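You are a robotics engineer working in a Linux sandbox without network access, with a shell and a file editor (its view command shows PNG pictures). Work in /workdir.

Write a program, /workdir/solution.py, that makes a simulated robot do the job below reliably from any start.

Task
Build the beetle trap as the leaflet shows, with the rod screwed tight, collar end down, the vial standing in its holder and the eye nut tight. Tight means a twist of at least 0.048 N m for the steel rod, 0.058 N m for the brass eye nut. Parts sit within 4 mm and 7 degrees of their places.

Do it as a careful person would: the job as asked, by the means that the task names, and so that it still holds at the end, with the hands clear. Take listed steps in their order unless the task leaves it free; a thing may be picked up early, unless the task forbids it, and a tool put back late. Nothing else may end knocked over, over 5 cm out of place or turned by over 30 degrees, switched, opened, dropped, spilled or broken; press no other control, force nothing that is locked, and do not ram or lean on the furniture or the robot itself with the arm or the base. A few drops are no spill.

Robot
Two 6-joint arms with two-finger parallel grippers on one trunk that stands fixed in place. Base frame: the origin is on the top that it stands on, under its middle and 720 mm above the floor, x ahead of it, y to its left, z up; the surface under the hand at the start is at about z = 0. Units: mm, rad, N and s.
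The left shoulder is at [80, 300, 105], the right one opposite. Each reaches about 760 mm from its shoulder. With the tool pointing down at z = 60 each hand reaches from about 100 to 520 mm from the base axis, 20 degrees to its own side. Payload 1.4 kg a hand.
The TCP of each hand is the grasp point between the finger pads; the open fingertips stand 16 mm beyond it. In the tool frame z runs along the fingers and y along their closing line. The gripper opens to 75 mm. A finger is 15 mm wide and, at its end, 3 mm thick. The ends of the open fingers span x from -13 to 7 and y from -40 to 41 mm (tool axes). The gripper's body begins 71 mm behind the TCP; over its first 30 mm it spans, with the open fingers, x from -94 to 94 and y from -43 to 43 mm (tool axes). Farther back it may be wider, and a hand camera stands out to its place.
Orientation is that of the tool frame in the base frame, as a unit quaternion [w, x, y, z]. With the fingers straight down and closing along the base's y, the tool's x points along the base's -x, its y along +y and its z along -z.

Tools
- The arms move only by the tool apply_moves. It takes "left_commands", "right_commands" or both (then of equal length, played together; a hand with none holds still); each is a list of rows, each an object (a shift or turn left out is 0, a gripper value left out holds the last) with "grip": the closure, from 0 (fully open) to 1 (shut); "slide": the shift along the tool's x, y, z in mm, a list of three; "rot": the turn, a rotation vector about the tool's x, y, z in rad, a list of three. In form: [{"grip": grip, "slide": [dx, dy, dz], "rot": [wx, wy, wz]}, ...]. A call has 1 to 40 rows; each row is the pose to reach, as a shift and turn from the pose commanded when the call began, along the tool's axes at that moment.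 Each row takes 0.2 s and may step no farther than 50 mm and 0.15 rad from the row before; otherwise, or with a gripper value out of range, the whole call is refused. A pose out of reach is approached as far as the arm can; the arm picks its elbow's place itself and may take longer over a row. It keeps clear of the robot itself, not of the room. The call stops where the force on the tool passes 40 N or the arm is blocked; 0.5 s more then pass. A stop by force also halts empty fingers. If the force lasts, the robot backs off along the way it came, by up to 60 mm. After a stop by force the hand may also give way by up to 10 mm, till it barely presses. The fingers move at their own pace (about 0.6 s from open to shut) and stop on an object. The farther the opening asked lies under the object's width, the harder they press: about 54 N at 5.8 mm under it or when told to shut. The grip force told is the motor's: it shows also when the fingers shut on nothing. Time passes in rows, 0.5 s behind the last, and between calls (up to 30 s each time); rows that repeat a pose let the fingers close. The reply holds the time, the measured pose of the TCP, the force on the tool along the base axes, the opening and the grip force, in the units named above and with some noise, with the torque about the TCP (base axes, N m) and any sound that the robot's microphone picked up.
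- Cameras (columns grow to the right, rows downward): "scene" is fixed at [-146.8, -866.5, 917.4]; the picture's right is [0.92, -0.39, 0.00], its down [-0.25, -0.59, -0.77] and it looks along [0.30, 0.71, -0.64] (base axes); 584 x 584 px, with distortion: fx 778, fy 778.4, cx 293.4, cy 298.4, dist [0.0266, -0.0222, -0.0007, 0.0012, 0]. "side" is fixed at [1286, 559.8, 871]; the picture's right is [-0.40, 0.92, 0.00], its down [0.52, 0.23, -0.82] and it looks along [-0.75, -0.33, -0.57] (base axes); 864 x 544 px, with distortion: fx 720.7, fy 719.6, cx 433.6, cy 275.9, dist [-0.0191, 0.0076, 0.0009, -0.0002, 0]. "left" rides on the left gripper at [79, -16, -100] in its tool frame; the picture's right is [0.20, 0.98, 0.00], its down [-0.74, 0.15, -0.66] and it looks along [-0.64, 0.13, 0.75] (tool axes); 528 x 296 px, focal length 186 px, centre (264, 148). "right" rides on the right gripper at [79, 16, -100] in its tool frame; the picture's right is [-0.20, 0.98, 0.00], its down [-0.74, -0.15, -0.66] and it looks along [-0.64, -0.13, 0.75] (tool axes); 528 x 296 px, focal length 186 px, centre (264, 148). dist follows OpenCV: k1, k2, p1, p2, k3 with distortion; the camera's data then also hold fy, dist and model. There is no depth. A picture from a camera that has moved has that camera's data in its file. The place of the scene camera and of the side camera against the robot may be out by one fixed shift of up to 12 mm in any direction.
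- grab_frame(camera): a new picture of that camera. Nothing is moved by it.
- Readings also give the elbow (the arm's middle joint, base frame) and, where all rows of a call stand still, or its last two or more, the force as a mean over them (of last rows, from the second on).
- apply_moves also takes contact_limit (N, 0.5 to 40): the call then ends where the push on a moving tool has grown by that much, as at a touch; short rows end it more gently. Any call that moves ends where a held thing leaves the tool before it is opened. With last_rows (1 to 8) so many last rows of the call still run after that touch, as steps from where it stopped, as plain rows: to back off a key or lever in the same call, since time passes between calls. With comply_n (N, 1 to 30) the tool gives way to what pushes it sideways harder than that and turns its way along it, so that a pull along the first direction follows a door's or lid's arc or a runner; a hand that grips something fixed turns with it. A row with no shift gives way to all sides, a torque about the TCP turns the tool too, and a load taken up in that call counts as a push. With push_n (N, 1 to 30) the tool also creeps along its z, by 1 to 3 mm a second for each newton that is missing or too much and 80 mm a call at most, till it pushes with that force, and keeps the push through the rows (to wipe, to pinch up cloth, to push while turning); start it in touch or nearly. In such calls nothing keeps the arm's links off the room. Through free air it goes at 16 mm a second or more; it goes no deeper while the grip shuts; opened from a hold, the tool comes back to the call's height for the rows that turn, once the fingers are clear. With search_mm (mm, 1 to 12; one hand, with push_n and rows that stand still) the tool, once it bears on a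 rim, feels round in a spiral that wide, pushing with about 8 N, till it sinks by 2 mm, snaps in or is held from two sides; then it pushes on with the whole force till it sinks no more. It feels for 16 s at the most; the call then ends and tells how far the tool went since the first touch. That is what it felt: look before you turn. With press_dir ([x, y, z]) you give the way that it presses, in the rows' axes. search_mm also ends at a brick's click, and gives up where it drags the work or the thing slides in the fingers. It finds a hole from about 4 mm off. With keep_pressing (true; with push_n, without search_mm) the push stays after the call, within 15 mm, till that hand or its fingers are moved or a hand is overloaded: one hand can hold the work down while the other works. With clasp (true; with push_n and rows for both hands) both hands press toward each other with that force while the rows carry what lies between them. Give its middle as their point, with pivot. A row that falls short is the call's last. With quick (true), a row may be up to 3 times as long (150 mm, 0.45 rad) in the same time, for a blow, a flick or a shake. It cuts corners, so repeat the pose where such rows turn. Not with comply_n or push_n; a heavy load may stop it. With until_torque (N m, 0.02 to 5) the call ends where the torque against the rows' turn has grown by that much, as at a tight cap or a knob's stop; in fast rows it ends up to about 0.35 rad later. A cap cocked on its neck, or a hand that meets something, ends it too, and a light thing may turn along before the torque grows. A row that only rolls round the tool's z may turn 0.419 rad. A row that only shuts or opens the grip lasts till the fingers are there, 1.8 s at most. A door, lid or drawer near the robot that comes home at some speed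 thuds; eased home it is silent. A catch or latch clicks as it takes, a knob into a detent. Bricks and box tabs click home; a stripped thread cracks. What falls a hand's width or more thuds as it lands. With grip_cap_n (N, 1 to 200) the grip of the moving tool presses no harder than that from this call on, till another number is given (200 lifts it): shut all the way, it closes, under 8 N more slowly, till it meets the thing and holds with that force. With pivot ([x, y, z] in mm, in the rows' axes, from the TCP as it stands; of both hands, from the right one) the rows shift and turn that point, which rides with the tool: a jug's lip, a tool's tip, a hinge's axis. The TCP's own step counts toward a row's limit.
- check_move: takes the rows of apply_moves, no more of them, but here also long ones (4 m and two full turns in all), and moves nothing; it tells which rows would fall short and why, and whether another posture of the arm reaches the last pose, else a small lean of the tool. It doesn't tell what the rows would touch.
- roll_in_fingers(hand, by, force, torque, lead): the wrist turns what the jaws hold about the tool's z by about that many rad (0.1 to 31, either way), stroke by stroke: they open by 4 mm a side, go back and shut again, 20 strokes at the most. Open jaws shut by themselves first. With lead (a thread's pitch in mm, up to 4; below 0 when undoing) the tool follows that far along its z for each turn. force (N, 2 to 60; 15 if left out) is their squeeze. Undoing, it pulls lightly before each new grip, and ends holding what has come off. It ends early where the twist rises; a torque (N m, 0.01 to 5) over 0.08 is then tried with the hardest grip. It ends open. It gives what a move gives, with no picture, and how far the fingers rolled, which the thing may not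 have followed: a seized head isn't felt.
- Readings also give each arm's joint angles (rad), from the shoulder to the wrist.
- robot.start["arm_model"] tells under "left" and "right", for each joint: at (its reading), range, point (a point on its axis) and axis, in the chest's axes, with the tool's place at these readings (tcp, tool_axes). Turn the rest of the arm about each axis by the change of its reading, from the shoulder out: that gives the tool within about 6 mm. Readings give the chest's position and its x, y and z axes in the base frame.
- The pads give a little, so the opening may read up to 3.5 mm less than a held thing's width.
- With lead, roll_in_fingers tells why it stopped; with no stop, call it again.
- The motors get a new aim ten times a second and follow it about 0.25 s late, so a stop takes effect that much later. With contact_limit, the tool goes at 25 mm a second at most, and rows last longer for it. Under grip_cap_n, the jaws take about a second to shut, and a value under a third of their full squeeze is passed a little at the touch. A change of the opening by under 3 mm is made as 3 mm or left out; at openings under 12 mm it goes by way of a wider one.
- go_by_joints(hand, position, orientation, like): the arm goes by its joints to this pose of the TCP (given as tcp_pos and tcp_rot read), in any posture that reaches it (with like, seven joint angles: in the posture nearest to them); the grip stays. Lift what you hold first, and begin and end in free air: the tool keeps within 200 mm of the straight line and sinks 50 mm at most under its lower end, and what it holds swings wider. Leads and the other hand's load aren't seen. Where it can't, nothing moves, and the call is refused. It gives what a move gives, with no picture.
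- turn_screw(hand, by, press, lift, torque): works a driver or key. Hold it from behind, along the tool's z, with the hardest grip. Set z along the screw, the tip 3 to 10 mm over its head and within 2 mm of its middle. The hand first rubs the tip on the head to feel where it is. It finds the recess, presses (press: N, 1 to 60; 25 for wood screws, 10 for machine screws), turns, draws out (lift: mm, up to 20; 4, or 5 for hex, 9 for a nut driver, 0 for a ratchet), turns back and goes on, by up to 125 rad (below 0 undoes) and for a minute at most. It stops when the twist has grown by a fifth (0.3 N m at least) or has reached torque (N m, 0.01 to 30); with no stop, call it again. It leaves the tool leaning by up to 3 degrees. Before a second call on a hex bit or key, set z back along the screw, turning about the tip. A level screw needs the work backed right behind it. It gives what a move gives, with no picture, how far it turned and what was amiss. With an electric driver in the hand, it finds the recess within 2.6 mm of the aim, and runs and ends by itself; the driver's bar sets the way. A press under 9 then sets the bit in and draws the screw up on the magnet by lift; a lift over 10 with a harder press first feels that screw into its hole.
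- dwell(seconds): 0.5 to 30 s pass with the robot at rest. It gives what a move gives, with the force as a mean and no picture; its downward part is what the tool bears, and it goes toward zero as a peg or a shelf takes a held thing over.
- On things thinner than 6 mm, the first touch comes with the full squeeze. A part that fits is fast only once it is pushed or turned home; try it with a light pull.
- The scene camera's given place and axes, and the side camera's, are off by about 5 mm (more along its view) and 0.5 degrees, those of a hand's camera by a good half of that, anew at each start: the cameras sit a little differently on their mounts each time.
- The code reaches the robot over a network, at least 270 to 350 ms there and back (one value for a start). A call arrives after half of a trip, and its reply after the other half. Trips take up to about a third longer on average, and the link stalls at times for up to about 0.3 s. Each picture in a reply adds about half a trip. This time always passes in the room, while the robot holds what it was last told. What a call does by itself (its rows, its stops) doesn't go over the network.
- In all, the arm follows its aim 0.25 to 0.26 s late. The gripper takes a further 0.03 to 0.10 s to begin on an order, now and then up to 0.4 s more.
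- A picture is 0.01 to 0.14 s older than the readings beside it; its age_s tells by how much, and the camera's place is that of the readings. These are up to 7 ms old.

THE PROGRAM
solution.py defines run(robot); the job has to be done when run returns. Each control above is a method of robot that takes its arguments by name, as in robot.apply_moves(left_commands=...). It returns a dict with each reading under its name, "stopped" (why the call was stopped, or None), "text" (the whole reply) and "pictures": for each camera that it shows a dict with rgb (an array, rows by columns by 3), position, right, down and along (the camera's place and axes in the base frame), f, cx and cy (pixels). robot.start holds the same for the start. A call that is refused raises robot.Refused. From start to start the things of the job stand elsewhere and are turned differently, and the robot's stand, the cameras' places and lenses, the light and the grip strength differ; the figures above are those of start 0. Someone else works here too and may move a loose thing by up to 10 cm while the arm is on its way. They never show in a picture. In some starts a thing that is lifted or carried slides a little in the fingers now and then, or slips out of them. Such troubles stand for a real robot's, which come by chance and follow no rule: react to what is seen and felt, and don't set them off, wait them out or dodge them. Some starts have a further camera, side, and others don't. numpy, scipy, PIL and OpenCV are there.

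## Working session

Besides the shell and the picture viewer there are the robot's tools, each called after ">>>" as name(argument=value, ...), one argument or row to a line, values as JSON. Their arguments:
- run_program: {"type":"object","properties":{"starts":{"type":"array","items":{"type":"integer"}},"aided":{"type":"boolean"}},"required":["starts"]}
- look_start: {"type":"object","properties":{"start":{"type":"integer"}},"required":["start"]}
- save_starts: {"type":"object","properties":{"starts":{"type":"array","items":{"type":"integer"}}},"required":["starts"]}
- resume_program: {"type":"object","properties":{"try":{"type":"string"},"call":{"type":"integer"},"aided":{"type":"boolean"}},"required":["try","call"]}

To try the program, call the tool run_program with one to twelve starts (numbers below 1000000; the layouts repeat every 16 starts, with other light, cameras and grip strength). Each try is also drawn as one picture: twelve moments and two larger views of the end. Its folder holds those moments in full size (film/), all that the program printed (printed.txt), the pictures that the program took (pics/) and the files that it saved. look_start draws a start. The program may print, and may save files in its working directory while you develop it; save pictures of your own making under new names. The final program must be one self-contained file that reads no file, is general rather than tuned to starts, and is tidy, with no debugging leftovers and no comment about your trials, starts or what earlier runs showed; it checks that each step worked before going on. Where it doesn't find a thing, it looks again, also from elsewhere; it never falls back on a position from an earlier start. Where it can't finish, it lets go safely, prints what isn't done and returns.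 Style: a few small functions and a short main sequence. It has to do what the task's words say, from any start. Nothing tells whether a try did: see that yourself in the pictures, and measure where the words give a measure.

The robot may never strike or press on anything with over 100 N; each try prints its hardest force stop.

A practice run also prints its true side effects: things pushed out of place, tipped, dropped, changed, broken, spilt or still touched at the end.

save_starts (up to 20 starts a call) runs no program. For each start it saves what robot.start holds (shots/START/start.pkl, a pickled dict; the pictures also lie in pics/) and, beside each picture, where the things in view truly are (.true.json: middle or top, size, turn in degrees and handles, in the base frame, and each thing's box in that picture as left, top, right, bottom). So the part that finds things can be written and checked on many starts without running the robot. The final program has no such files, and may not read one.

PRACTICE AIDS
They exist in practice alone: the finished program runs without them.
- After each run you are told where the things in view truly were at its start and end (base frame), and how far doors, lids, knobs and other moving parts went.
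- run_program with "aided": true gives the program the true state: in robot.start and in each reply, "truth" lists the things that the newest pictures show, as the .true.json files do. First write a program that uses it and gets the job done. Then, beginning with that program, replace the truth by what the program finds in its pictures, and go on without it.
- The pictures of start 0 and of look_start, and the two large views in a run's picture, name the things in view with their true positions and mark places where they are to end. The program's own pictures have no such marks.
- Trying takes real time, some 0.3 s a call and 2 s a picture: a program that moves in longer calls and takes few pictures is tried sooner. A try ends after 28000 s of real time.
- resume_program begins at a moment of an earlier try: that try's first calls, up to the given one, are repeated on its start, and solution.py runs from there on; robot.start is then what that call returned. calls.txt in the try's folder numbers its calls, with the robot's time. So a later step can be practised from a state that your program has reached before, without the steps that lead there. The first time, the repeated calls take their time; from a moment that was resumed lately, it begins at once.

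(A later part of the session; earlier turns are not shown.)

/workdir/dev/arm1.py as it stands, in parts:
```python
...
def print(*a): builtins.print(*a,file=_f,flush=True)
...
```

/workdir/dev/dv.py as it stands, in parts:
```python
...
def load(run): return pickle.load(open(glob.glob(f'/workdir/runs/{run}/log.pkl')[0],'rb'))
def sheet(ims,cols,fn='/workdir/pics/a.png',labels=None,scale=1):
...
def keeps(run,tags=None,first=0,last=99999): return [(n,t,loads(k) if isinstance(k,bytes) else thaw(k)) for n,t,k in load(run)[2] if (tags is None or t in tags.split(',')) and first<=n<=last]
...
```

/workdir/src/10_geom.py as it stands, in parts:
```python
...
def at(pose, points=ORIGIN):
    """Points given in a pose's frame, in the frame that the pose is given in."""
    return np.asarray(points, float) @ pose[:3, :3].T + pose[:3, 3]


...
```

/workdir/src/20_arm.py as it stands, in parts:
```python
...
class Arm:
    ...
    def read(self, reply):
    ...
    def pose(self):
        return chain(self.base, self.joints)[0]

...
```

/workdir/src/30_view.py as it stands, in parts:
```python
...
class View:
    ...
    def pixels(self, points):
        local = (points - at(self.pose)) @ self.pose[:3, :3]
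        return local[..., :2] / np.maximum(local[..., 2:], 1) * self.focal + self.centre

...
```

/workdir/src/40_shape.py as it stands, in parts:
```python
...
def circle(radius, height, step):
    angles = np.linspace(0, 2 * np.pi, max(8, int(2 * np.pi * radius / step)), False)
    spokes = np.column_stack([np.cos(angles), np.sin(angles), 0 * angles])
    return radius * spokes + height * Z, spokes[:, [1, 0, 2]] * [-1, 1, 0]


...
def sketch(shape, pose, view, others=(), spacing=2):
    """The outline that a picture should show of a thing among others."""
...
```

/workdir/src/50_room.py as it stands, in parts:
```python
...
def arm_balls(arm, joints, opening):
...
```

View /workdir/pics/a.png

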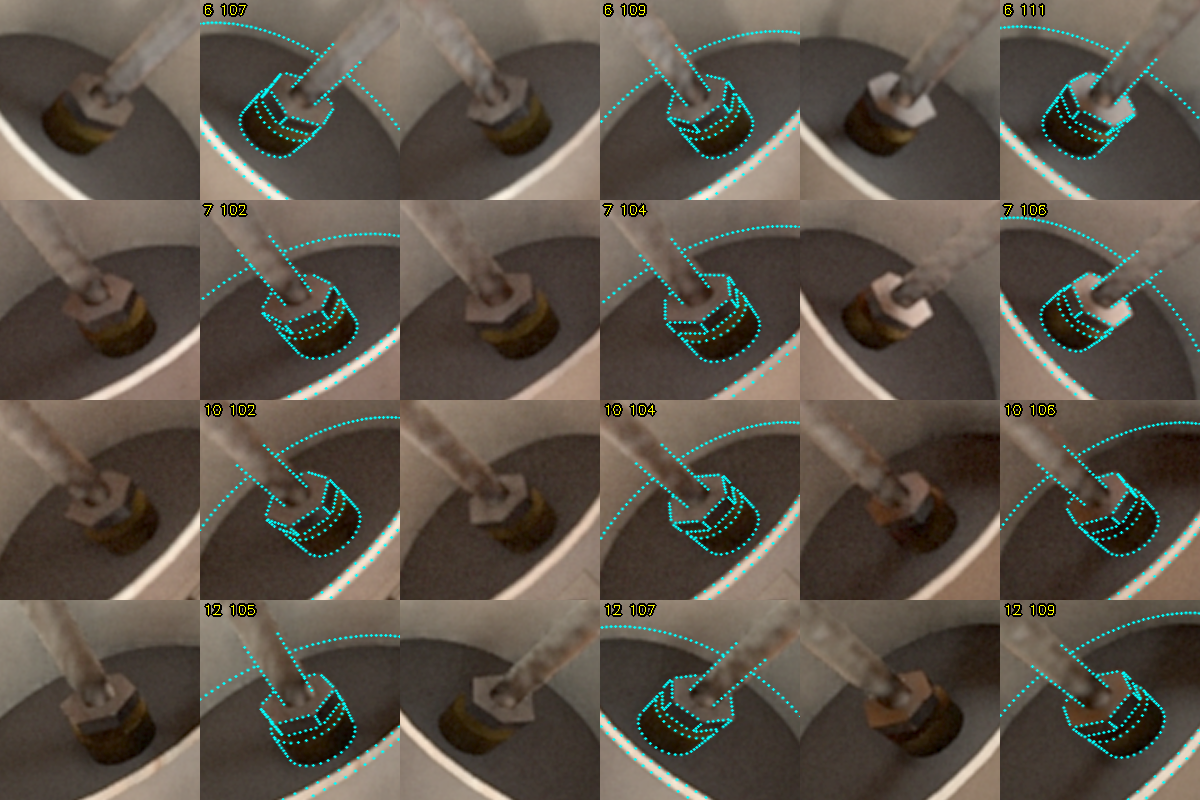

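```bash
cd /workdir && sed -i "s#{sys.argv\[1\]}\*/out.txt#{sys.argv[1]}/out.txt#" an; for s in 6 10 18; do ./an 031_start$s | head -12; done; ./an 031_start15;  for s in 4 8 9 11 12 13 14; do ./an 031_start$s | grep -v "inspect\|gauge rod\|standing rod\|standing strainer"; done
```

```text
## 031_start6
 0 [63] inspect cup ['left', 'left'] 0.25 [0.1 0.3] off 77.7,-58.1,-5.4 t1/0
 0 [67] searching cup [330.34 24.98 0] 2
 0 [71] inspect cup ['left', 'left'] 0.67 [0.37 0.86] off 0.6,-0.4,1.3 t1/0
 1 [93] gauge rod [0.51 0.5] part [-2.2 1.75 -1.03 0.74 0.81 4.06] trap [0.2 0.54 0.26] off 1.8,-0.3,1.0 t1/1 0.8,0.1,0.3 t0/0
 1 [98] gauge rod [0.49 0.46] part [-0.88 -0.42 0.16 -0.18 -0.05 -0.83] trap [-0.69 0.3 0.06] off 0.1,0.2,1.6 t1/0 0.1,0.4,0.3 t0/0
 1 [107] standing rod [-0.06 0.06 4.48] [0.5 0.38 0] off 0.5,0.5,-121.7 t1/0
 1 [109] standing rod [-0.1 -0.01 4.06] [0.49 0.4 0] off 1.2,0.1,-121.8 t1/0
 1 [111] standing rod [0.02 1.03 5.3] [0.48 0.44 0] off 1.6,0.5,-120.1 t1/0
 1 [111] TROUBLE mount the rod is not to be seen in its place') [mount]
 1 [117] find_trap 2 0.4 [4.01 -3.1 0] off 3.1,-2.7,0.0 t0/0
 1 [119] standing rod [0.96 0.04 3.17] [0.38 0.37 0] off 2.4,-1.8,-124.3 t1/0
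## 031_start10
 0 [63] inspect cup ['left', 'left'] 0.71 [0.41 0.83] off 1.7,0.3,1.0 t1/0
 1 [102] standing rod [-1.06 0.85 5.13] [0.44 0.42 0] off 0.8,2.6,-121.5 t1/0
 1 [104] standing rod [-1.02 -0.01 4.67] [0.45 0.46 0] off 0.2,0.2,-121.5 t1/0
 1 [106] standing rod [-0.13 0.06 4.35] [0.44 0.49 0] off -0.4,-0.8,-122.0 t1/0
 1 [106] TROUBLE mount the rod is not to be seen in its place') [mount]
 1 [112] find_trap 2 0.39 [3.1 -0.06 0.02] off 2.8,-0.5,0.0 t0/0
 1 [112] TROUBLE find_trap the trap is not to be seen') [find_trap]
 1 [114] standing rod [-1.03 0.79 5.16] [0.41 0.39 0] off -0.5,1.5,-121.3 t1/0
 1 [114] ! shy left 24 True 22 23
 1 [115] ! shy left 16 True 49 23
 1 [116] ! shy left 10 True 66 23
## 031_start18
 0 [63] inspect cup ['left', 'left'] 0.24 [0.1 0.28] off 82.6,-42.0,2.6 t1/0
 0 [67] searching cup [296.73 96.07 0] 2
 0 [72] inspect cup ['right', 'right'] 0.72 [0.42 0.76] off 0.4,-0.2,-2.0 t1/0
 1 [95] gauge rod [0.12 0.53] part [-1.78 0.96 1.39 1.06 0.51 47.12] trap [-1.3 -0.51 -1.73] off -1.2,-2.1,-53.4 t1/0 -0.9,-0.7,-1.7 t0/0
 1 [95] TROUBLE mount the rod is not to be seen over the trap') [mount, start_thread, insert, gauge]
 1 [110] gauge rod [0.08 0.44] part [1.18 -0.66 -1.38 0.05 0.53 31.38] trap [-4.32 1.31 -1.75] off 2.3,-2.5,-53.6 t1/1 -2.2,1.6,-1.7 t0/0
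 1 [110] TROUBLE mount the rod is not to be seen over the trap') [mount, start_thread, insert, gauge]
 1 [113] TROUBLE put_down ("the left arm can't reach [324 230 46]") [put_down, travel]
 1 [124] gauge rod [0.09 0.54] part [-0.09 -0.67 1.26 -0.18 0.19 19.76] trap [-2.4 -0.75 -1.46] off 2.0,-2.0,-52.4 t1/1 -0.9,-0.7,-1.5 t0/0
 1 [124] TROUBLE mount the rod is not to be seen over the trap') [mount, start_thread, insert, gauge]
 1 [138] gauge rod [0.18 0.47] part [-2.65 1.26 -1.42 0.45 1.07 -0.83] trap [-1.39 -0.43 0.09] off 1.8,-1.9,-53.9 t1/1 -0.8,-0.4,0.1 t0/0
## 031_start15
 0 [63] inspect cup ['left', 'left'] 0.79 [0.49 0.83] off 0.7,-0.3,0.3 t1/0
 1 [84] ! shy right 24 True 22 23
 1 [87] gauge rod [0.54 0.43] part [0.23 0.74 -1.82 0.26 0.26 0.62] trap [-0.8 0.95 0.38] off -0.0,1.3,1.4 t0/0 -0.1,0.7,0.4 t0/0
 1 [89] ! shy right 24 True 20 22
 1 [94] gauge rod [0.44 0.4] part [-0.56 0.09 0.03 0.07 0.08 -1.38] trap [0.17 0.76 0.01] off -0.3,0.4,1.3 t0/0 0.1,1.4,0.4 t0/0
 1 [110] standing rod [-0.93 0.95 5.31] [0.58 0.46 0] off 0.9,1.7,-121.0 t1/0
 1 [112] standing rod [0.96 -0.16 3.31] [0.52 0.51 0] off 1.1,-0.8,-123.2 t1/0
 3 [209] inspect strainer ['right', 'right'] 0.64 [0.34 0.96] off 1.0,0.5,-1.0 t1/0
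 3 [243] standing strainer [-1.34 1.23 3.37] [0.61 0.57 0.96] off -1.1,3.0,3.6 t1/0
 4 [244] ! shy right 24 True 135 22
 6 [370] gauge spacer [0.63 0.66] part [-0.37 -0.66 0.14 -0.27 0.19 -0.04] trap [0.17 -0.7 0.46] off 3.0,1.5,1.0 t0/0 3.1,1.3,-0.8 t0/0
 8 [443] gauge spacer [0.62 0.71] part [-1.5 -3.41 2.22 -1.62 -0.93 0.53] trap [2.08 1.9 -3.58] off 2.3,1.9,-2.0 t2/0 2.9,2.2,-3.6 t0/0
 10 [501] inspect holder ['right', 'right'] 0.76 [0.46 0.9] off 0.5,0.5,0.8 t1/0
 10 [509]  1022.9 {'stopped': 'stopped in row 1 (right hand): the arm was blocked (hand on something outside); the commanded pose is now the measured one', 'stops so far': 1, 'stopped in row 1 (
 10 [510]  1024.0 {'stops so far': 1}
 10 [511]  1025.5 {'stopped': 'stopped in row 1 (right hand): the arm was blocked (hand on something outside); the commanded pose is now the measured one', 'stops so far': 2, 'stopped in row 1 (
 10 [512]  1027.1 {'stopped': 'stopped in row 1 (right hand): the arm was blocked (hand on something outside); the commanded pose is now the measured one', 'stops so far': 3, 'stopped in row 1 (
 10 [513]  1028.2 {'stops so far': 3}
 10 [514]  1029.9 {'stopped': 'stopped in row 2 (right hand): the arm was blocked (hand on something outside); the commanded pose is now the measured one', 'stops so far': 4, 'stopped in row 2 (
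 10 [514] TROUBLE mount the right arm was stopped near [319 -393 36]') [mount, stack, fetch, take, settle]
 10 [516] reply go_by_joints 1031.5 {'stops so far': 4}
 10 [517]  1035.2 {'stops so far': 4}
 10 [518] reply go_by_joints 1036.6 {'stops so far': 4}
 10 [519]  1039.0 {'stops so far': 4}
 10 [521]  1042.3 {'stops so far': 4}
 10 [523]  1045.9 {'stops so far': 4}
 10 [524]  1049.0 {'stops so far': 4}
 10 [526]  1053.5 {'stops so far': 4}
 10 [527] inspect holder ['right', 'right'] 0.74 [0.44 0.8] off -2.8,3.2,0.2 t1/0
 10 [528]  1057.6 {'stops so far': 4}
 10 [530]  1059.5 {'stops so far': 4}
 10 [531]  1063.1 {'stops so far': 4}
 10 [532] last look [-0.94 1.02 -0.54] [0.4 0.68] off -3.7,4.2,-0.3 t1/0
 10 [533]  1065.2 {'stops so far': 4}
 10 [534]  1066.7 {'stopped': 'stopped in row 1 (right hand): the arm was blocked (hand on something outside); the commanded pose is now the measured one', 'stops so far': 5, 'stopped in row 1 (
 10 [535]  1067.8 {'stops so far': 5}
 10 [536]  1069.3 {'stopped': 'stopped in row 1 (right hand): the arm was blocked (hand on something outside); the commanded pose is now the measured one', 'stops so far': 6, 'stopped in row 1 (
 10 [537]  1070.4 {'stops so far': 6}
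 10 [538]  1072.0 {'stopped': 'stopped in row 1 (right hand): the arm was blocked (hand on something outside); the commanded pose is now the measured one', 'stops so far': 7, 'stopped in row 1 (
 10 [539]  1073.0 {'stops so far': 7}
 10 [540]  1074.5 {'stopped': 'stopped in row 2 (right hand): the force on the tool passed its limit at 40 N (the readings are from after the stop); the commanded pose is now the measured one', 
 10 [540] TROUBLE mount the right arm was stopped near [311 -384 36]') [mount, stack, fetch, take, settle]
 10 [542] reply go_by_joints 1076.1 {'stops so far': '8, the hardest at 40 N'}
 10 [543]  1079.6 {'stops so far': '8, the hardest at 40 N'}
 10 [544] reply go_by_joints 1081.1 {'stops so far': '8, the hardest at 40 N'}
 10 [545]  1085.4 {'stops so far': '8, the hardest at 40 N'}
 10 [547]  1089.3 {'stops so far': '8, the hardest at 40 N'}
 10 [549]  1093.6 {'stops so far': '8, the hardest at 40 N'}
 10 [550]  1096.6 {'stops so far': '8, the hardest at 40 N'}
 10 [552]  1100.2 {'stops so far': '8, the hardest at 40 N'}
 10 [553] inspect holder ['right', 'right'] 0.74 [0.44 0.83] off -2.3,3.4,0.6 t1/0
 10 [554]  1104.3 {'stops so far': '8, the hardest at 40 N'}
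 10 [556]  1106.2 {'stops so far': '8, the hardest at 40 N'}
 10 [557]  1110.1 {'stops so far': '8, the hardest at 40 N'}
 10 [558] last look [-0.36 0.11 -0.4] [0.41 0.71] off -2.6,3.5,0.2 t1/0
 10 [559]  1112.1 {'stops so far': '8, the hardest at 40 N'}
 10 [560]  1113.2 {'stops so far': '8, the hardest at 40 N'}
 10 [561]  1114.8 {'stopped': 'stopped in row 1 (right hand): the arm was blocked (hand on something outside); the commanded pose is now the measured one', 'stops so far': '9, the hardest at 40 
 10 [562]  1116.3 {'stopped': 'stopped in row 1 (right hand): the arm was blocked (hand on something outside); the commanded pose is now the measured one', 'stops so far': '10, the hardest at 40
 10 [563]  1117.4 {'stops so far': '10, the hardest at 40 N'}
 10 [564]  1119.0 {'stopped': 'stopped in row 1 (right hand): the arm was blocked (hand on something outside); the commanded pose is now the measured one', 'stops so far': '11, the hardest at 40
 10 [565]  1120.0 {'stops so far': '11, the hardest at 40 N'}
 10 [566]  1121.7 {'stopped': 'stopped in row 2 (right hand): the force on the tool passed its limit at 40 N (the readings are from after the stop); the commanded pose is now the measured one', 
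 10 [566] TROUBLE mount the right arm was stopped near [313 -385 36]') [mount, stack, fetch, take, settle]
 10 [568] reply go_by_joints 1123.3 {'stops so far': '12, the hardest at 40 N'}
 10 [569]  1127.0 {'stops so far': '12, the hardest at 40 N'}
 10 [570] reply go_by_joints 1128.3 {'stops so far': '12, the hardest at 40 N'}
 10 [571]  1132.6 {'stops so far': '12, the hardest at 40 N'}
 10 [573]  1137.9 {'stops so far': '12, the hardest at 40 N'}
 10 [575]  1141.3 {'stops so far': '12, the hardest at 40 N'}
 10 [576]  1144.1 {'stops so far': '12, the hardest at 40 N'}
 10 [578]  1148.3 {'stops so far': '12, the hardest at 40 N'}
 10 [579] inspect holder ['right', 'right'] 0.76 [0.46 0.91] off 0.5,-0.3,0.1 t1/0
 10 [580]  1152.4 {'stops so far': '12, the hardest at 40 N'}
 10 [582]  1154.3 {'stops so far': '12, the hardest at 40 N'}
 10 [583]  1158.0 {'stops so far': '12, the hardest at 40 N'}
 10 [584] last look [-3.6 2.46 -0.23] [0.39 0.87] off -3.0,2.2,-0.1 t1/0
 10 [585]  1160.0 {'stops so far': '12, the hardest at 40 N'}
 10 [586]  1161.6 {'stopped': 'stopped in row 1 (right hand): the arm was blocked (hand on something outside); the commanded pose is now the measured one', 'stops so far': '13, the hardest at 40
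 10 [587]  1163.3 {'stopped': 'stopped in row 1 (right hand): the arm was blocked (hand on something outside); the commanded pose is now the measured one', 'stops so far': '14, the hardest at 40
 10 [588]  1164.3 {'stops so far': '14, the hardest at 40 N'}
 10 [589]  1165.9 {'stopped': 'stopped in row 1 (right hand): the arm was blocked (hand on something outside); the commanded pose is now the measured one', 'stops so far': '15, the hardest at 40
 10 [590]  1167.4 {'stopped': 'stopped in row 1 (right hand): the arm was blocked (hand on something outside); the commanded pose is now the measured one', 'stops so far': '16, the hardest at 40
 10 [591]  1169.0 {'stopped': 'stopped in row 1 (right hand): the arm was blocked (hand on something outside); the commanded pose is now the measured one', 'stops so far': '17, the hardest at 40
 10 [592]  1171.0 {'stopped': 'stopped in row 5 (right hand): the force on the tool passed its limit at 45 N (the readings are from after the stop); the commanded pose is now the measured one', 
 10 [592] TROUBLE mount the right arm was stopped near [316 -391 35]') [mount, stack, fetch, take, settle]
feels 4280112350 [496] ===== 10 put on the holder t 995.7 cpu 85 15:38 [593] real 1322 cpu 98
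## 031_start4
 1 [85] TROUBLE mount the rod is not to be seen over the trap') [mount, start_thread, insert, gauge]
 1 [92] find_trap 2 0.45 [0.63 3.06 -0.02] off 1.5,1.3,-0.0 t0/0
 2 [210] find_trap 2 0.57 [4.21 -6.41 -0.1] off 0.2,-1.5,-0.1 t0/0
 13 [583] gauge eye nut [0.58 0.49] part [-1.9 -2.93 0.49 -1.14 2.17 2.44] trap [2.8 -1.08 2.04] off 0.8,-0.4,1.1 t3/1 1.0,-0.7,2.0 t0/0
 13 [587] gauge eye nut [0.71 0.47] part [0.3 -0.6 -0.77 0.71 -0.24 -2.52] trap [0.08 -0.86 -0.84] off 0.8,-1.7,0.2 t0/2 1.0,-1.6,1.2 t0/0
 13 [596] standing eye nut [0.99 -1.57 6.04] [0.76 0.53 0.67] off 1.7,-2.3,-3.7 t1/0
 14 [758] ! shy left 24 True 48 47
 14 [759] ! shy left 16 True 50 47
 14 [760] ! shy left 10 True 53 47
 14 [761] ! shy left 10 True 56 47
 14 [762] ! shy left 10 True 59 47
 14 [763] TROUBLE tighten the left arm finds no way to [144 83 174]') [tighten, find_trap, close_ups, glimpses, travel]
 14 [767] ! shy left 24 True 48 36
 14 [768] ! shy left 16 True 52 36
 14 [769] ! shy left 10 True 54 36
 14 [770] ! shy left 10 True 58 36
 14 [771] ! shy left 10 True 61 36
 14 [772] TROUBLE find_trap the left arm finds no way to [157 70 187]') [find_trap, close_ups, glimpses, travel]
feels 060004000000 [780] ===== 15 [] t 1600.7 cpu 124 16:01 [781] real 2541 cpu 124
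## 031_start8
 1 [90] ! shy right 24 True 22 22
 1 [100] ! shy right 24 True 22 22
 1 [101] ! shy right 16 True 42 22
 1 [102] ! shy right 10 True 56 22
 1 [103] ! shy right 10 True 67 22
 1 [104] ! shy right 10 True 67 22
 1 [105] TROUBLE mount the right arm finds no way to [301 -66 82]') [mount, seated, standing, close_ups, glimpses, travel]
 12 [571] standing roof [0.31 0.11 1.09] [0.54 0.52 0.98] off -0.4,1.4,0.7 t3/3
 13 [591] gauge eye nut [0.72 0.49] part [-1.21 -1.32 -1.14 0.28 2.28 -1.14] trap [2.09 0.05 0.37] off 1.3,1.4,-0.0 t3/1 0.4,0.8,0.4 t0/0
feels 0930000400011 [767] ===== 15 [] t 1583.9 cpu 118 16:01 [768] real 2591 cpu 117
## 031_start9
 4 [234] ! shy right 24 True 23 23
 4 [235] ! shy right 16 True 45 23
 4 [236] ! shy right 10 True 61 23
 4 [237] ! shy right 10 True 62 23
 4 [238] ! shy right 10 True 64 23
 6 [310] ! shy right 24 True 24 22
 6 [311] ! shy right 16 True 47 22
 6 [312] ! shy right 10 True 58 22
 6 [313] ! shy right 10 True 59 22
 13 [602] gauge eye nut [0.55 0.65] part [0.21 -0.81 0.45 -3.31 2.31 0.73] trap [-0.69 -0.41 -0.17] off 4.3,2.1,-1.3 t4/3 2.0,1.6,1.1 t0/0
 14 [765] ! shy right 24 True 56 48
 14 [766] ! shy right 16 True 62 48
 14 [767] ! shy right 10 True 63 48
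 14 [768] ! shy right 10 True 65 48
 14 [769] ! shy right 10 True 67 48
 14 [770] TROUBLE tighten the right arm finds no way to [301 -323 176]') [tighten, find_trap, close_ups, glimpses, travel]
 14 [774] ! shy right 24 True 37 45
 14 [775] ! shy right 16 True 58 45
 14 [784] ! shy right 24 True 46 60
 14 [785] ! shy right 16 True 60 60
 14 [786] ! shy right 10 True 62 60
 14 [787] ! shy right 10 True 63 60
feels 000000200000 [790] ===== 15 [] t 1601.7 cpu 142 16:01 [791] real 2592 cpu 142
## 031_start11
 1 [84] ! shy right 24 True 22 22
 1 [88] ! shy right 24 True 19 22
 1 [106] ! shy left 24 True 22 22
 1 [107] ! shy left 16 True 38 22
 1 [108] ! shy left 10 True 53 22
 3 [201] last look [3.06 5.96 -1.48] [0.64 0.96] off 1.1,4.5,1.5 t0/0
 12 [591] gauge roof [0.57 0.51] part [0.3 -0.21 -0.22 -0.03 -0.16 0.45] trap [-0.32 -0.2 -2.03] off 1.1,0.3,-0.4 t0/0 2.4,-0.4,-2.9 t0/0
 12 [607] standing roof [-0.93 0.9 -1.09] [0.38 0.5 0.85] off 1.7,1.3,0.1 t3/2
 14 [800] ! shy left 24 True 52 37
feels 490000040077 [803] ===== 15 [] t 1583.5 cpu 126 16:01 [804] real 2562 cpu 126
## 031_start12
 1 [87] ! shy right 24 True 22 22
 1 [109] TROUBLE mount the rod is not to be seen in its place') [mount]
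 1 [115] find_trap 2 0.49 [5.61 -0.21 0.03] off 1.2,-1.2,0.0 t0/0
 3 [208] ! shy left 24 True 135 15
 3 [217] ! shy left 24 True 18 26
 12 [569] gauge roof [0.63 0.48] part [0.19 -0.35 -0.28 -0.1 0.11 -0.09] trap [0.91 -0.81 -0.38] off 1.3,0.3,2.0 t0/0 2.1,0.5,-0.5 t0/0
 12 [579] standing roof [1.64 -0.37 3.87] [0.43 0.66 0.85] off -0.3,1.0,1.3 t2/2
 13 [599] gauge eye nut [0.71 0.56] part [0.24 -0.28 -0.73 -0.45 0.65 -1.87] trap [6.39 -3.06 0.08] off 2.1,1.2,-0.3 t1/1 1.1,0.5,0.1 t0/0
 14 [761] find_trap 2 0.45 [0.38 0.41 0.25] off 1.0,-0.8,0.3 t0/0
feels 570090073001 [761] ===== 15 [] t 1652.3 cpu 113 16:03 [762] real 2704 cpu 113
## 031_start13
 11 [502] ! shy left 24 True 28 135
 11 [503] ! shy left 16 True 49 135
 13 [579] ! shy left 24 True 22 135
feels 000000407500 [781] ===== 15 [] t 1719.6 cpu 113 16:05 [782] real 2846 cpu 113
## 031_start14
 1 [83] ! shy right 24 True 22 22
 3 [209] last look [-0.21 -4.04 -1.1] [0.57 0.95] off -1.2,-2.4,0.6 t1/0
 3 [219] gauge strainer [0.57 0.77] part [-1.9 -0.27 -3.79 -1.49 2.83 0.08] trap [0.69 -0.08 -0.59] off -3.0,-3.9,0.8 t4/3 1.8,-1.0,-0.6 t0/0
 3 [222] gauge strainer [0.51 0.73] part [-0.07 0.46 -0.01 -0.37 -0.28 -0] trap [-0.08 0.79 -0.08] off -3.3,-3.1,0.7 t1/0 1.7,-0.2,-0.7 t0/0
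 3 [245] gauge strainer [0.59 0.76] part [1.38 0.31 -0.52 -0 -0.23 -0.01] trap [0.01 -0.09 -0.7] off -0.8,-2.1,-0.9 t0/0 -0.2,-1.7,-1.6 t0/0
 6 [383] gauge spacer [0.61 0.72] part [-0.91 -0.57 -0.05 -0.02 1.13 -0.14] trap [-1.05 -1.74 -2.02] off 1.2,-1.2,-1.8 t1/0 1.4,-1.1,-2.4 t0/0
 7 [394] ! shy right 24 True 135 22
 7 [399] ! shy right 24 True 45 135
 10 [519] TROUBLE mount the fingers missed the holder') [mount, stack, fetch, take]
 10 [527] find_trap 2 0.49 [-0.16 -1.22 -0.16] off 0.5,0.3,-0.2 t0/0
 10 [547] gauge holder [0.42 0.77] part [0.12 -1.62 0.86 0.33 -1.37 -0.88] trap [1.27 2.17 -2.43] off -5.4,2.4,-1.5 t0/1 1.8,2.4,-2.4 t0/0
 10 [550] gauge holder [0.46 0.77] part [-0.48 -0.7 -0.27 0.8 2.44 1.16] trap [-0.44 -0.37 0.91] off -5.8,1.2,-0.2 t2/1 1.3,2.1,-1.5 t0/0
 12 [615] gauge roof [0.5 0.53] part [-0.49 0.54 -1.15 0.07 -0.09 -0.12] trap [-1.62 -1.06 -0.14] off -1.9,-2.2,-0.3 t0/1 -1.7,-0.4,-0.1 t0/0
 12 [618] gauge roof [0.48 0.58] part [-0.63 -1.11 0.5 -0.36 0.29 -10.62] trap [2.09 1.23 -0.09] off -2.3,-2.6,0.5 t0/1 0.4,0.8,-0.2 t0/0
 12 [622] gauge roof [0.51 0.52] part [0.35 0.32 -0.69 0.07 0.11 1.02] trap [-0.83 -2.55 -1.29] off -1.0,-2.7,-0.9 t0/1 -0.5,-1.8,-1.5 t0/0
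 12 [625] gauge roof [0.5 0.5] part [-0.04 -0.13 0.06 0.04 0.23 0.63] trap [-1.21 1.49 1.35] off -1.7,-2.0,-0.1 t0/1 -1.7,-0.3,-0.2 t0/0
 12 [643] gauge roof [0.53 0.52] part [0.14 0.57 0.13 0.01 -0.19 -0.1] trap [2.12 -0.82 -0.29] off -0.9,-2.3,0.1 t1/1 0.4,-1.1,-0.5 t0/0
 12 [646] gauge roof [0.52 0.5] part [-0.03 0.07 0.01 -0.03 0 0.11] trap [-0.63 0.62 -0.36] off -0.8,-1.8,-0.7 t1/1 -0.2,-0.5,-0.8 t0/0
 13 [684] gauge eye nut [0.43 0.59] part [-0.1 0.1 -1.86 -2.17 2.44 -3.49] trap [3.93 -1.56 -0.35] off 3.1,3.1,-1.4 t3/1 1.3,-0.1,-0.4 t0/0
 14 [857] find_trap 2 0.48 [-0.25 0.17 -0.07] off 0.9,-0.5,-0.1 t0/0
feels 211060110502001171 [857] ===== 15 [] t 1658.5 cpu 123 16:03 [858] real 2734 cpu 123
```

```bash
cd /workdir && sed -i "s/elif k=='reply': show='thud' not in l or step>7/elif k=='reply': show=('thud' not in l or step>7) and \"{'stops so\" not in l;l=l[:130]/" an && ./py - <<'E'
from dv import *
import re
I=[];lab=[]
for run in sorted(glob.glob('runs/03[01]_*')):
    run=run[5:];start,L,K=load(run);o=[]
    txt=open(f'runs/{run}/out.txt').read()
    for h in('left','right'):
        P=[d['pictures'][h]['rgb'] for n,k,d in L[:60] if n=='grab_frame' and k['camera']==h][:14]
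        G=[];G3=[]
        for p in P:
            t=16*np.sqrt(p.astype('f4')+10);t=cv2.blur(t,(1,3));G.append(norm(t[:,1:]-t[:,:-1],axis=2))
        sc=[float(x) for x in re.findall(rf"inspect (?:funnel|spacer|cup) \['{h}', '{h}'\] \S+ \[(\S+)",txt)]
        o+=[h[0],round(np.mean(P)),np.percentile(G,[25,50,90,97,99.5]).round(1),np.round(np.median([s for s in sc if s>.3] or [0]),2)]
    print(run[9:],*o)
E
grep -h "SURVEYED\|inspect rod\|last look\|gripped" runs/031_start18/out.txt | sed 's/.*(.rod/rod/' | cut -c1-150; grep "chosen holder" runs/031_start15/out.txt;  grep -h "inspect rod" runs/03[01]*/out.txt | cut -c1-90
```

```text
0 l 97 [  1.    2.1  16.6  47.5 109.6] 0.71 r 97 [ 1.2  2.2 11.9 33.9 74.9] 0.79
2 l 87 [  1.1   2.3  17.3  47.2 110.3] 0.65 r 99 [  1.3   2.5  15.   43.2 104.9] 0.79
3 l 86 [ 1.8  3.3 13.3 33.8 74.1] 0.6 r 97 [ 1.1  2.1 12.5 35.2 79.2] 0.64
5 l 103 [ 1.1  2.2 13.7 35.4 74.8] 0.59 r 112 [ 1.   2.  10.8 28.4 59.7] 0.7
10 l 89 [ 1.5  2.6 11.  25.1 48.6] 0.41 r 91 [ 1.4  2.6 13.  35.5 79.2] 0.0
11 l 110 [ 1.5  2.9 13.3 34.4 71.9] 0.59 r 97 [ 1.6  2.9 12.1 32.2 69.9] 0.81
12 l 89 [ 1.2  2.3 12.1 31.1 63.8] 0.54 r 79 [ 1.5  2.7 13.7 39.2 94.6] 0.74
13 l 91 [ 1.3  2.6 16.6 43.5 95.3] 0.68 r 91 [ 1.3  2.4 13.3 36.3 78.3] 0.68
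14 l 92 [ 1.8  3.3 12.6 31.2 65.8] 0.51 r 107 [ 0.9  1.8 11.2 29.4 61.6] 0.74
15 l 93 [ 1.   1.9 12.4 32.6 68.3] 0.54 r 93 [ 0.9  1.8  9.3 22.2 43.8] 0.68
18 l 97 [ 0.9  1.8 12.7 31.7 63.8] 0.0 r 93 [ 1.2  2.1 10.1 26.5 55.5] 0.42
4 l 98 [ 0.8  1.8 12.5 33.4 70. ] 0.59 r 116 [ 1.6  2.9 10.6 24.6 47.3] 0.6
6 l 92 [ 1.1  2.1 10.7 25.3 51.4] 0.37 r 100 [ 1.   1.9 10.4 26.7 55.9] 0.0
7 l 89 [ 1.3  2.4 11.4 27.2 53.9] 0.42 r 106 [ 1.5  2.7 11.4 30.  63.5] 0.0
8 l 93 [ 1.7  3.1 13.9 36.9 83.9] 0.64 r 113 [ 0.8  1.7 13.  36.3 79.4] 0.59
9 l 92 [ 1.6  3.  13.9 37.6 82.6] 0.72 r 106 [  1.4   2.8  16.1  43.6 100.4] 0.74
rod', '-25.2,0.2,-1.9 t89/90')
[77] inspect rod ['left', 'left'] 1.07 None off -55.1,-0.2,0.4 t90/90
[82] last look [ 0.35  0.08 -0.25] [0.54 0.85] off -54.7,-0.2,0.2 t90/90
[86] gripped 6.7
[503] chosen holder right 4.2 pitch 45 q [ -39.   12.   27.   66.   43. -112.]
[529] chosen holder right 6.4 pitch 45 q [ -39.    7.   33.   61.   44. -105.]
[555] chosen holder right 6.2 pitch 45 q [ -38.   10.   29.   66.   43. -113.]
[581] chosen holder right 3.6 pitch 50 q [ -42.   12.   30.   64.   48. -110.]
[67] inspect rod ['left', 'left'] 1.33 None off 0.1,0.3,0.8 t90/90
[67] inspect rod ['left', 'left'] 1.31 None off 0.2,-0.6,1.1 t90/90
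[67] inspect rod ['right', 'right'] 1.21 None off 1.3,-0.2,-1.8 t91/90
[67] inspect rod ['left', 'left'] 1.22 None off 1.7,0.5,-0.6 t90/90
[67] inspect rod ['left', 'left'] 0.82 None off 1.0,0.2,0.6 t91/90
[138] inspect rod ['left', 'left'] 0.25 None off 18.3,-24.9,-117.2 t90/0
[159] inspect rod ['right', 'right'] 0.65 None off 141.5,-143.7,-122.5 t91/0
[170] inspect rod ['right', 'right'] 0.67 None off 139.9,-144.6,-121.1 t90/0
[67] inspect rod ['left', 'left'] 1.13 None off 1.5,0.2,-0.7 t90/90
[67] inspect rod ['left', 'left'] 1.08 None off 1.1,0.9,-0.6 t90/90
[67] inspect rod ['left', 'left'] 1.29 None off 1.9,-1.1,-1.7 t90/90
[67] inspect rod ['left', 'left'] 1.2 None off 1.8,-0.1,-0.9 t90/90
[67] inspect rod ['left', 'left'] 0.99 None off 1.7,-0.5,1.0 t89/90
[77] inspect rod ['left', 'left'] 1.07 None off -55.1,-0.2,0.4 t90/90
[67] inspect rod ['left', 'left'] 1.12 None off -1.7,-1.7,-1.9 t90/90
[75] inspect rod ['left', 'left'] 0.96 None off 1.6,-0.5,-1.2 t89/90
[130] inspect rod ['left', 'left'] 0.3 None off 9.5,31.5,-109.6 t91/0
[146] inspect rod ['left', 'left'] 0.69 None off -83.9,-43.1,-30.1 t90/99
[156] inspect rod ['left', 'left'] 0.74 None off -211.7,25.6,-54.2 t90/87
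[166] inspect rod ['left', 'left'] 0.71 None off -209.5,2.6,-46.9 t90/87
[67] inspect rod ['left', 'left'] 0.87 None off 2.3,0.4,1.7 t91/90
[122] inspect rod ['left', 'left'] 0.31 None off 11.7,-2.8,-108.1 t89/0
[131] inspect rod ['right', 'right'] 0.41 None off -10.1,-119.7,-112.3 t90/0
[148] inspect rod ['left', 'left'] 0.63 None off -121.7,21.8,-47.4 t90/87
[163] inspect rod ['left', 'left'] 0.72 None off -122.5,9.7,-47.9 t91/87
[178] inspect rod ['left', 'left'] 0.73 None off -121.7,8.6,-47.6 t90/87
[68] inspect rod ['left', 'left'] 1.32 None off 0.9,-0.6,-1.3 t90/90
[67] inspect rod ['right', 'right'] 1.34 None off 2.5,1.3,-0.9 t90/90
```

```bash
cd /workdir && ./py - <<'E'
from dv import *
I=[];L=[]
for n,t,k in keeps('031_start18','inspect,take',75,95):
    for v in k['v']:
        im=v.rgb.copy()
        for q in v.pixels(sketch(*k['items'][0],v)[0])[::3]: cv2.circle(im,(int(q[0]),int(q[1])),0,(0,255,255))
        I.append(im[::-1,::-1]);L.append(f'18 {n} {t}')
for n,t,k in keeps('031_start15','take',505,510):
    I.append(k['v'][0].rgb[::-1,::-1]);L.append(f'15 {n} {t}')
sheet(I,2,labels=L)
E
ls runs/031_start15/film | tail -5
```

```text
07_615s.png
08_757s.png
09_888s.png
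10_1075s.png
11_1172s.png
```

View /workdir/pics/a.png

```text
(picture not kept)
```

View /workdir/runs/031_start15/film/10_1075s.png

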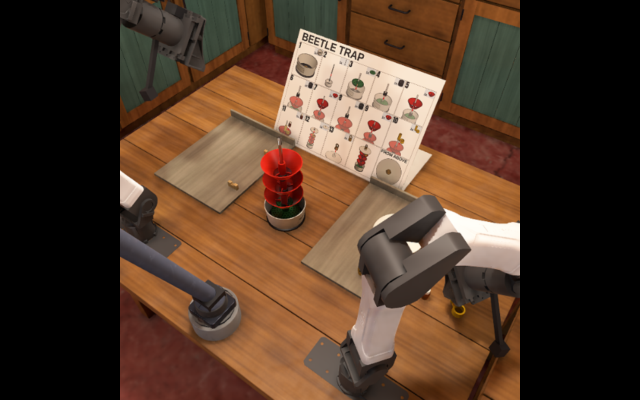

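```bash
cd /workdir && ./py - <<'E'
from dv import *
start,L,K=load('031_start15')
table=[loads(k) for n,t,k in K if t=='checkpoint'][-1]['table']
l,r=table.arms
for i in [*range(504,514),*range(584,592)]:
    n,k,d=L[i]
    if 'left_tcp_pos' in d:
        r.read(d);B=arm_balls(r,r.joints,r.opening)[:-5];z=B[:,2]-B[:,3];j=np.where(B[:,3]>10,z,999).argmin()
        print(i+1,at(r.pose).round(),r.force,d['right_wrist_torque'],'low',round(z[j]),at(inv(r.pose),B[j,:3]).round(),'miny',round((B[:,1]-B[:,3]).min()),bool(d['stopped']))
print(r.pose.round(2))
E
grep "settled" runs/031_start15/out.txt | tail -2
```

```text
505 [ 321. -393.   80.] [-0.4  2.1  0.6] [-0.08, 0.05, -0.02] low 77 [  85.   17. -107.] miny -553 False
507 [ 321. -394.   74.] [ 2.  -1.9 16.5] [-1.75, 0.97, -0.2] low 72 [  85.   17. -107.] miny -551 False
508 [ 320. -393.   68.] [ 2.1  4.  27.2] [-2.92, 1.52, -0.33] low 68 [  85.   17. -107.] miny -548 False
509 [ 315. -392.   73.] [-1.   1.4  3.4] [0.08, 0.13, -0.03] low 74 [  85.   17. -107.] miny -547 True
510 [ 317. -393.   67.] [-0.6 11.1 27.7] [-3.66, 1.69, -0.45] low 68 [  85.   17. -107.] miny -548 False
511 [ 309. -391.   72.] [0.5 1.2 2.9] [0.07, 0.23, -0.01] low 75 [  85.   17. -107.] miny -546 True
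512 [ 307. -390.   72.] [-0.7  1.8  1. ] [0.06, 0.13, -0.07] low 76 [  85.   17. -107.] miny -546 True
513 [ 312. -393.   67.] [-1.6  6.9 23.4] [-3.25, 1.57, -0.51] low 69 [  85.   17. -107.] miny -549 False
514 [ 303. -390.   71.] [-1.2  0.8  2.9] [0.05, 0.24, -0.04] low 76 [  85.   17. -107.] miny -546 True
585 [ 320. -393.   83.] [ 2.5  1.6 23.1] [-2.43, 1.73, -0.18] low 69 [  85.   17. -107.] miny -557 False
586 [ 317. -391.   86.] [-0.4  0.5  3.8] [0.09, 0.18, -0.03] low 73 [  85.   17. -107.] miny -556 True
587 [ 313. -389.   85.] [-0.4  0.9  3.2] [0.05, 0.15, -0.04] low 73 [  85.   17. -107.] miny -555 True
588 [ 314. -391.   79.] [ 2.9  3.8 28.8] [-3.11, 2.11, -0.5] low 67 [  85.   17. -107.] miny -557 False
589 [ 309. -389.   85.] [0.2 1.5 2.1] [0.1, 0.2, -0.05] low 74 [  85.   17. -107.] miny -555 True
590 [ 306. -388.   84.] [-0.5  0.6  2.3] [0.07, 0.16, -0.03] low 74 [  85.   17. -107.] miny -555 True
591 [ 304. -388.   83.] [0.  0.8 2.4] [0.08, 0.22, -0.01] low 74 [  85.   17. -107.] miny -554 True
592 [ 300. -388.   82.] [0.1 0.5 2.9] [0.09, 0.16, -0.04] low 76 [  85.   17. -107.] miny -554 True
[[  -0.4    -0.86    0.33  299.57]
 [  -0.57    0.51    0.65 -387.57]
 [  -0.72    0.07   -0.69   81.67]
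 [   0.      0.      0.      1.  ]]
[565] settled 5 [-7.97  1.4  13.84] [ 1.26 -2.79  0.35] [ -5.4   24.71  19.12 -28.46   9.14 -11.14]
[591] settled 5 [-12.2    3.46  31.2 ] [ 1.18 -3.93  0.74] [-2.08 10.    9.37 -9.54  3.08 -4.55]
```

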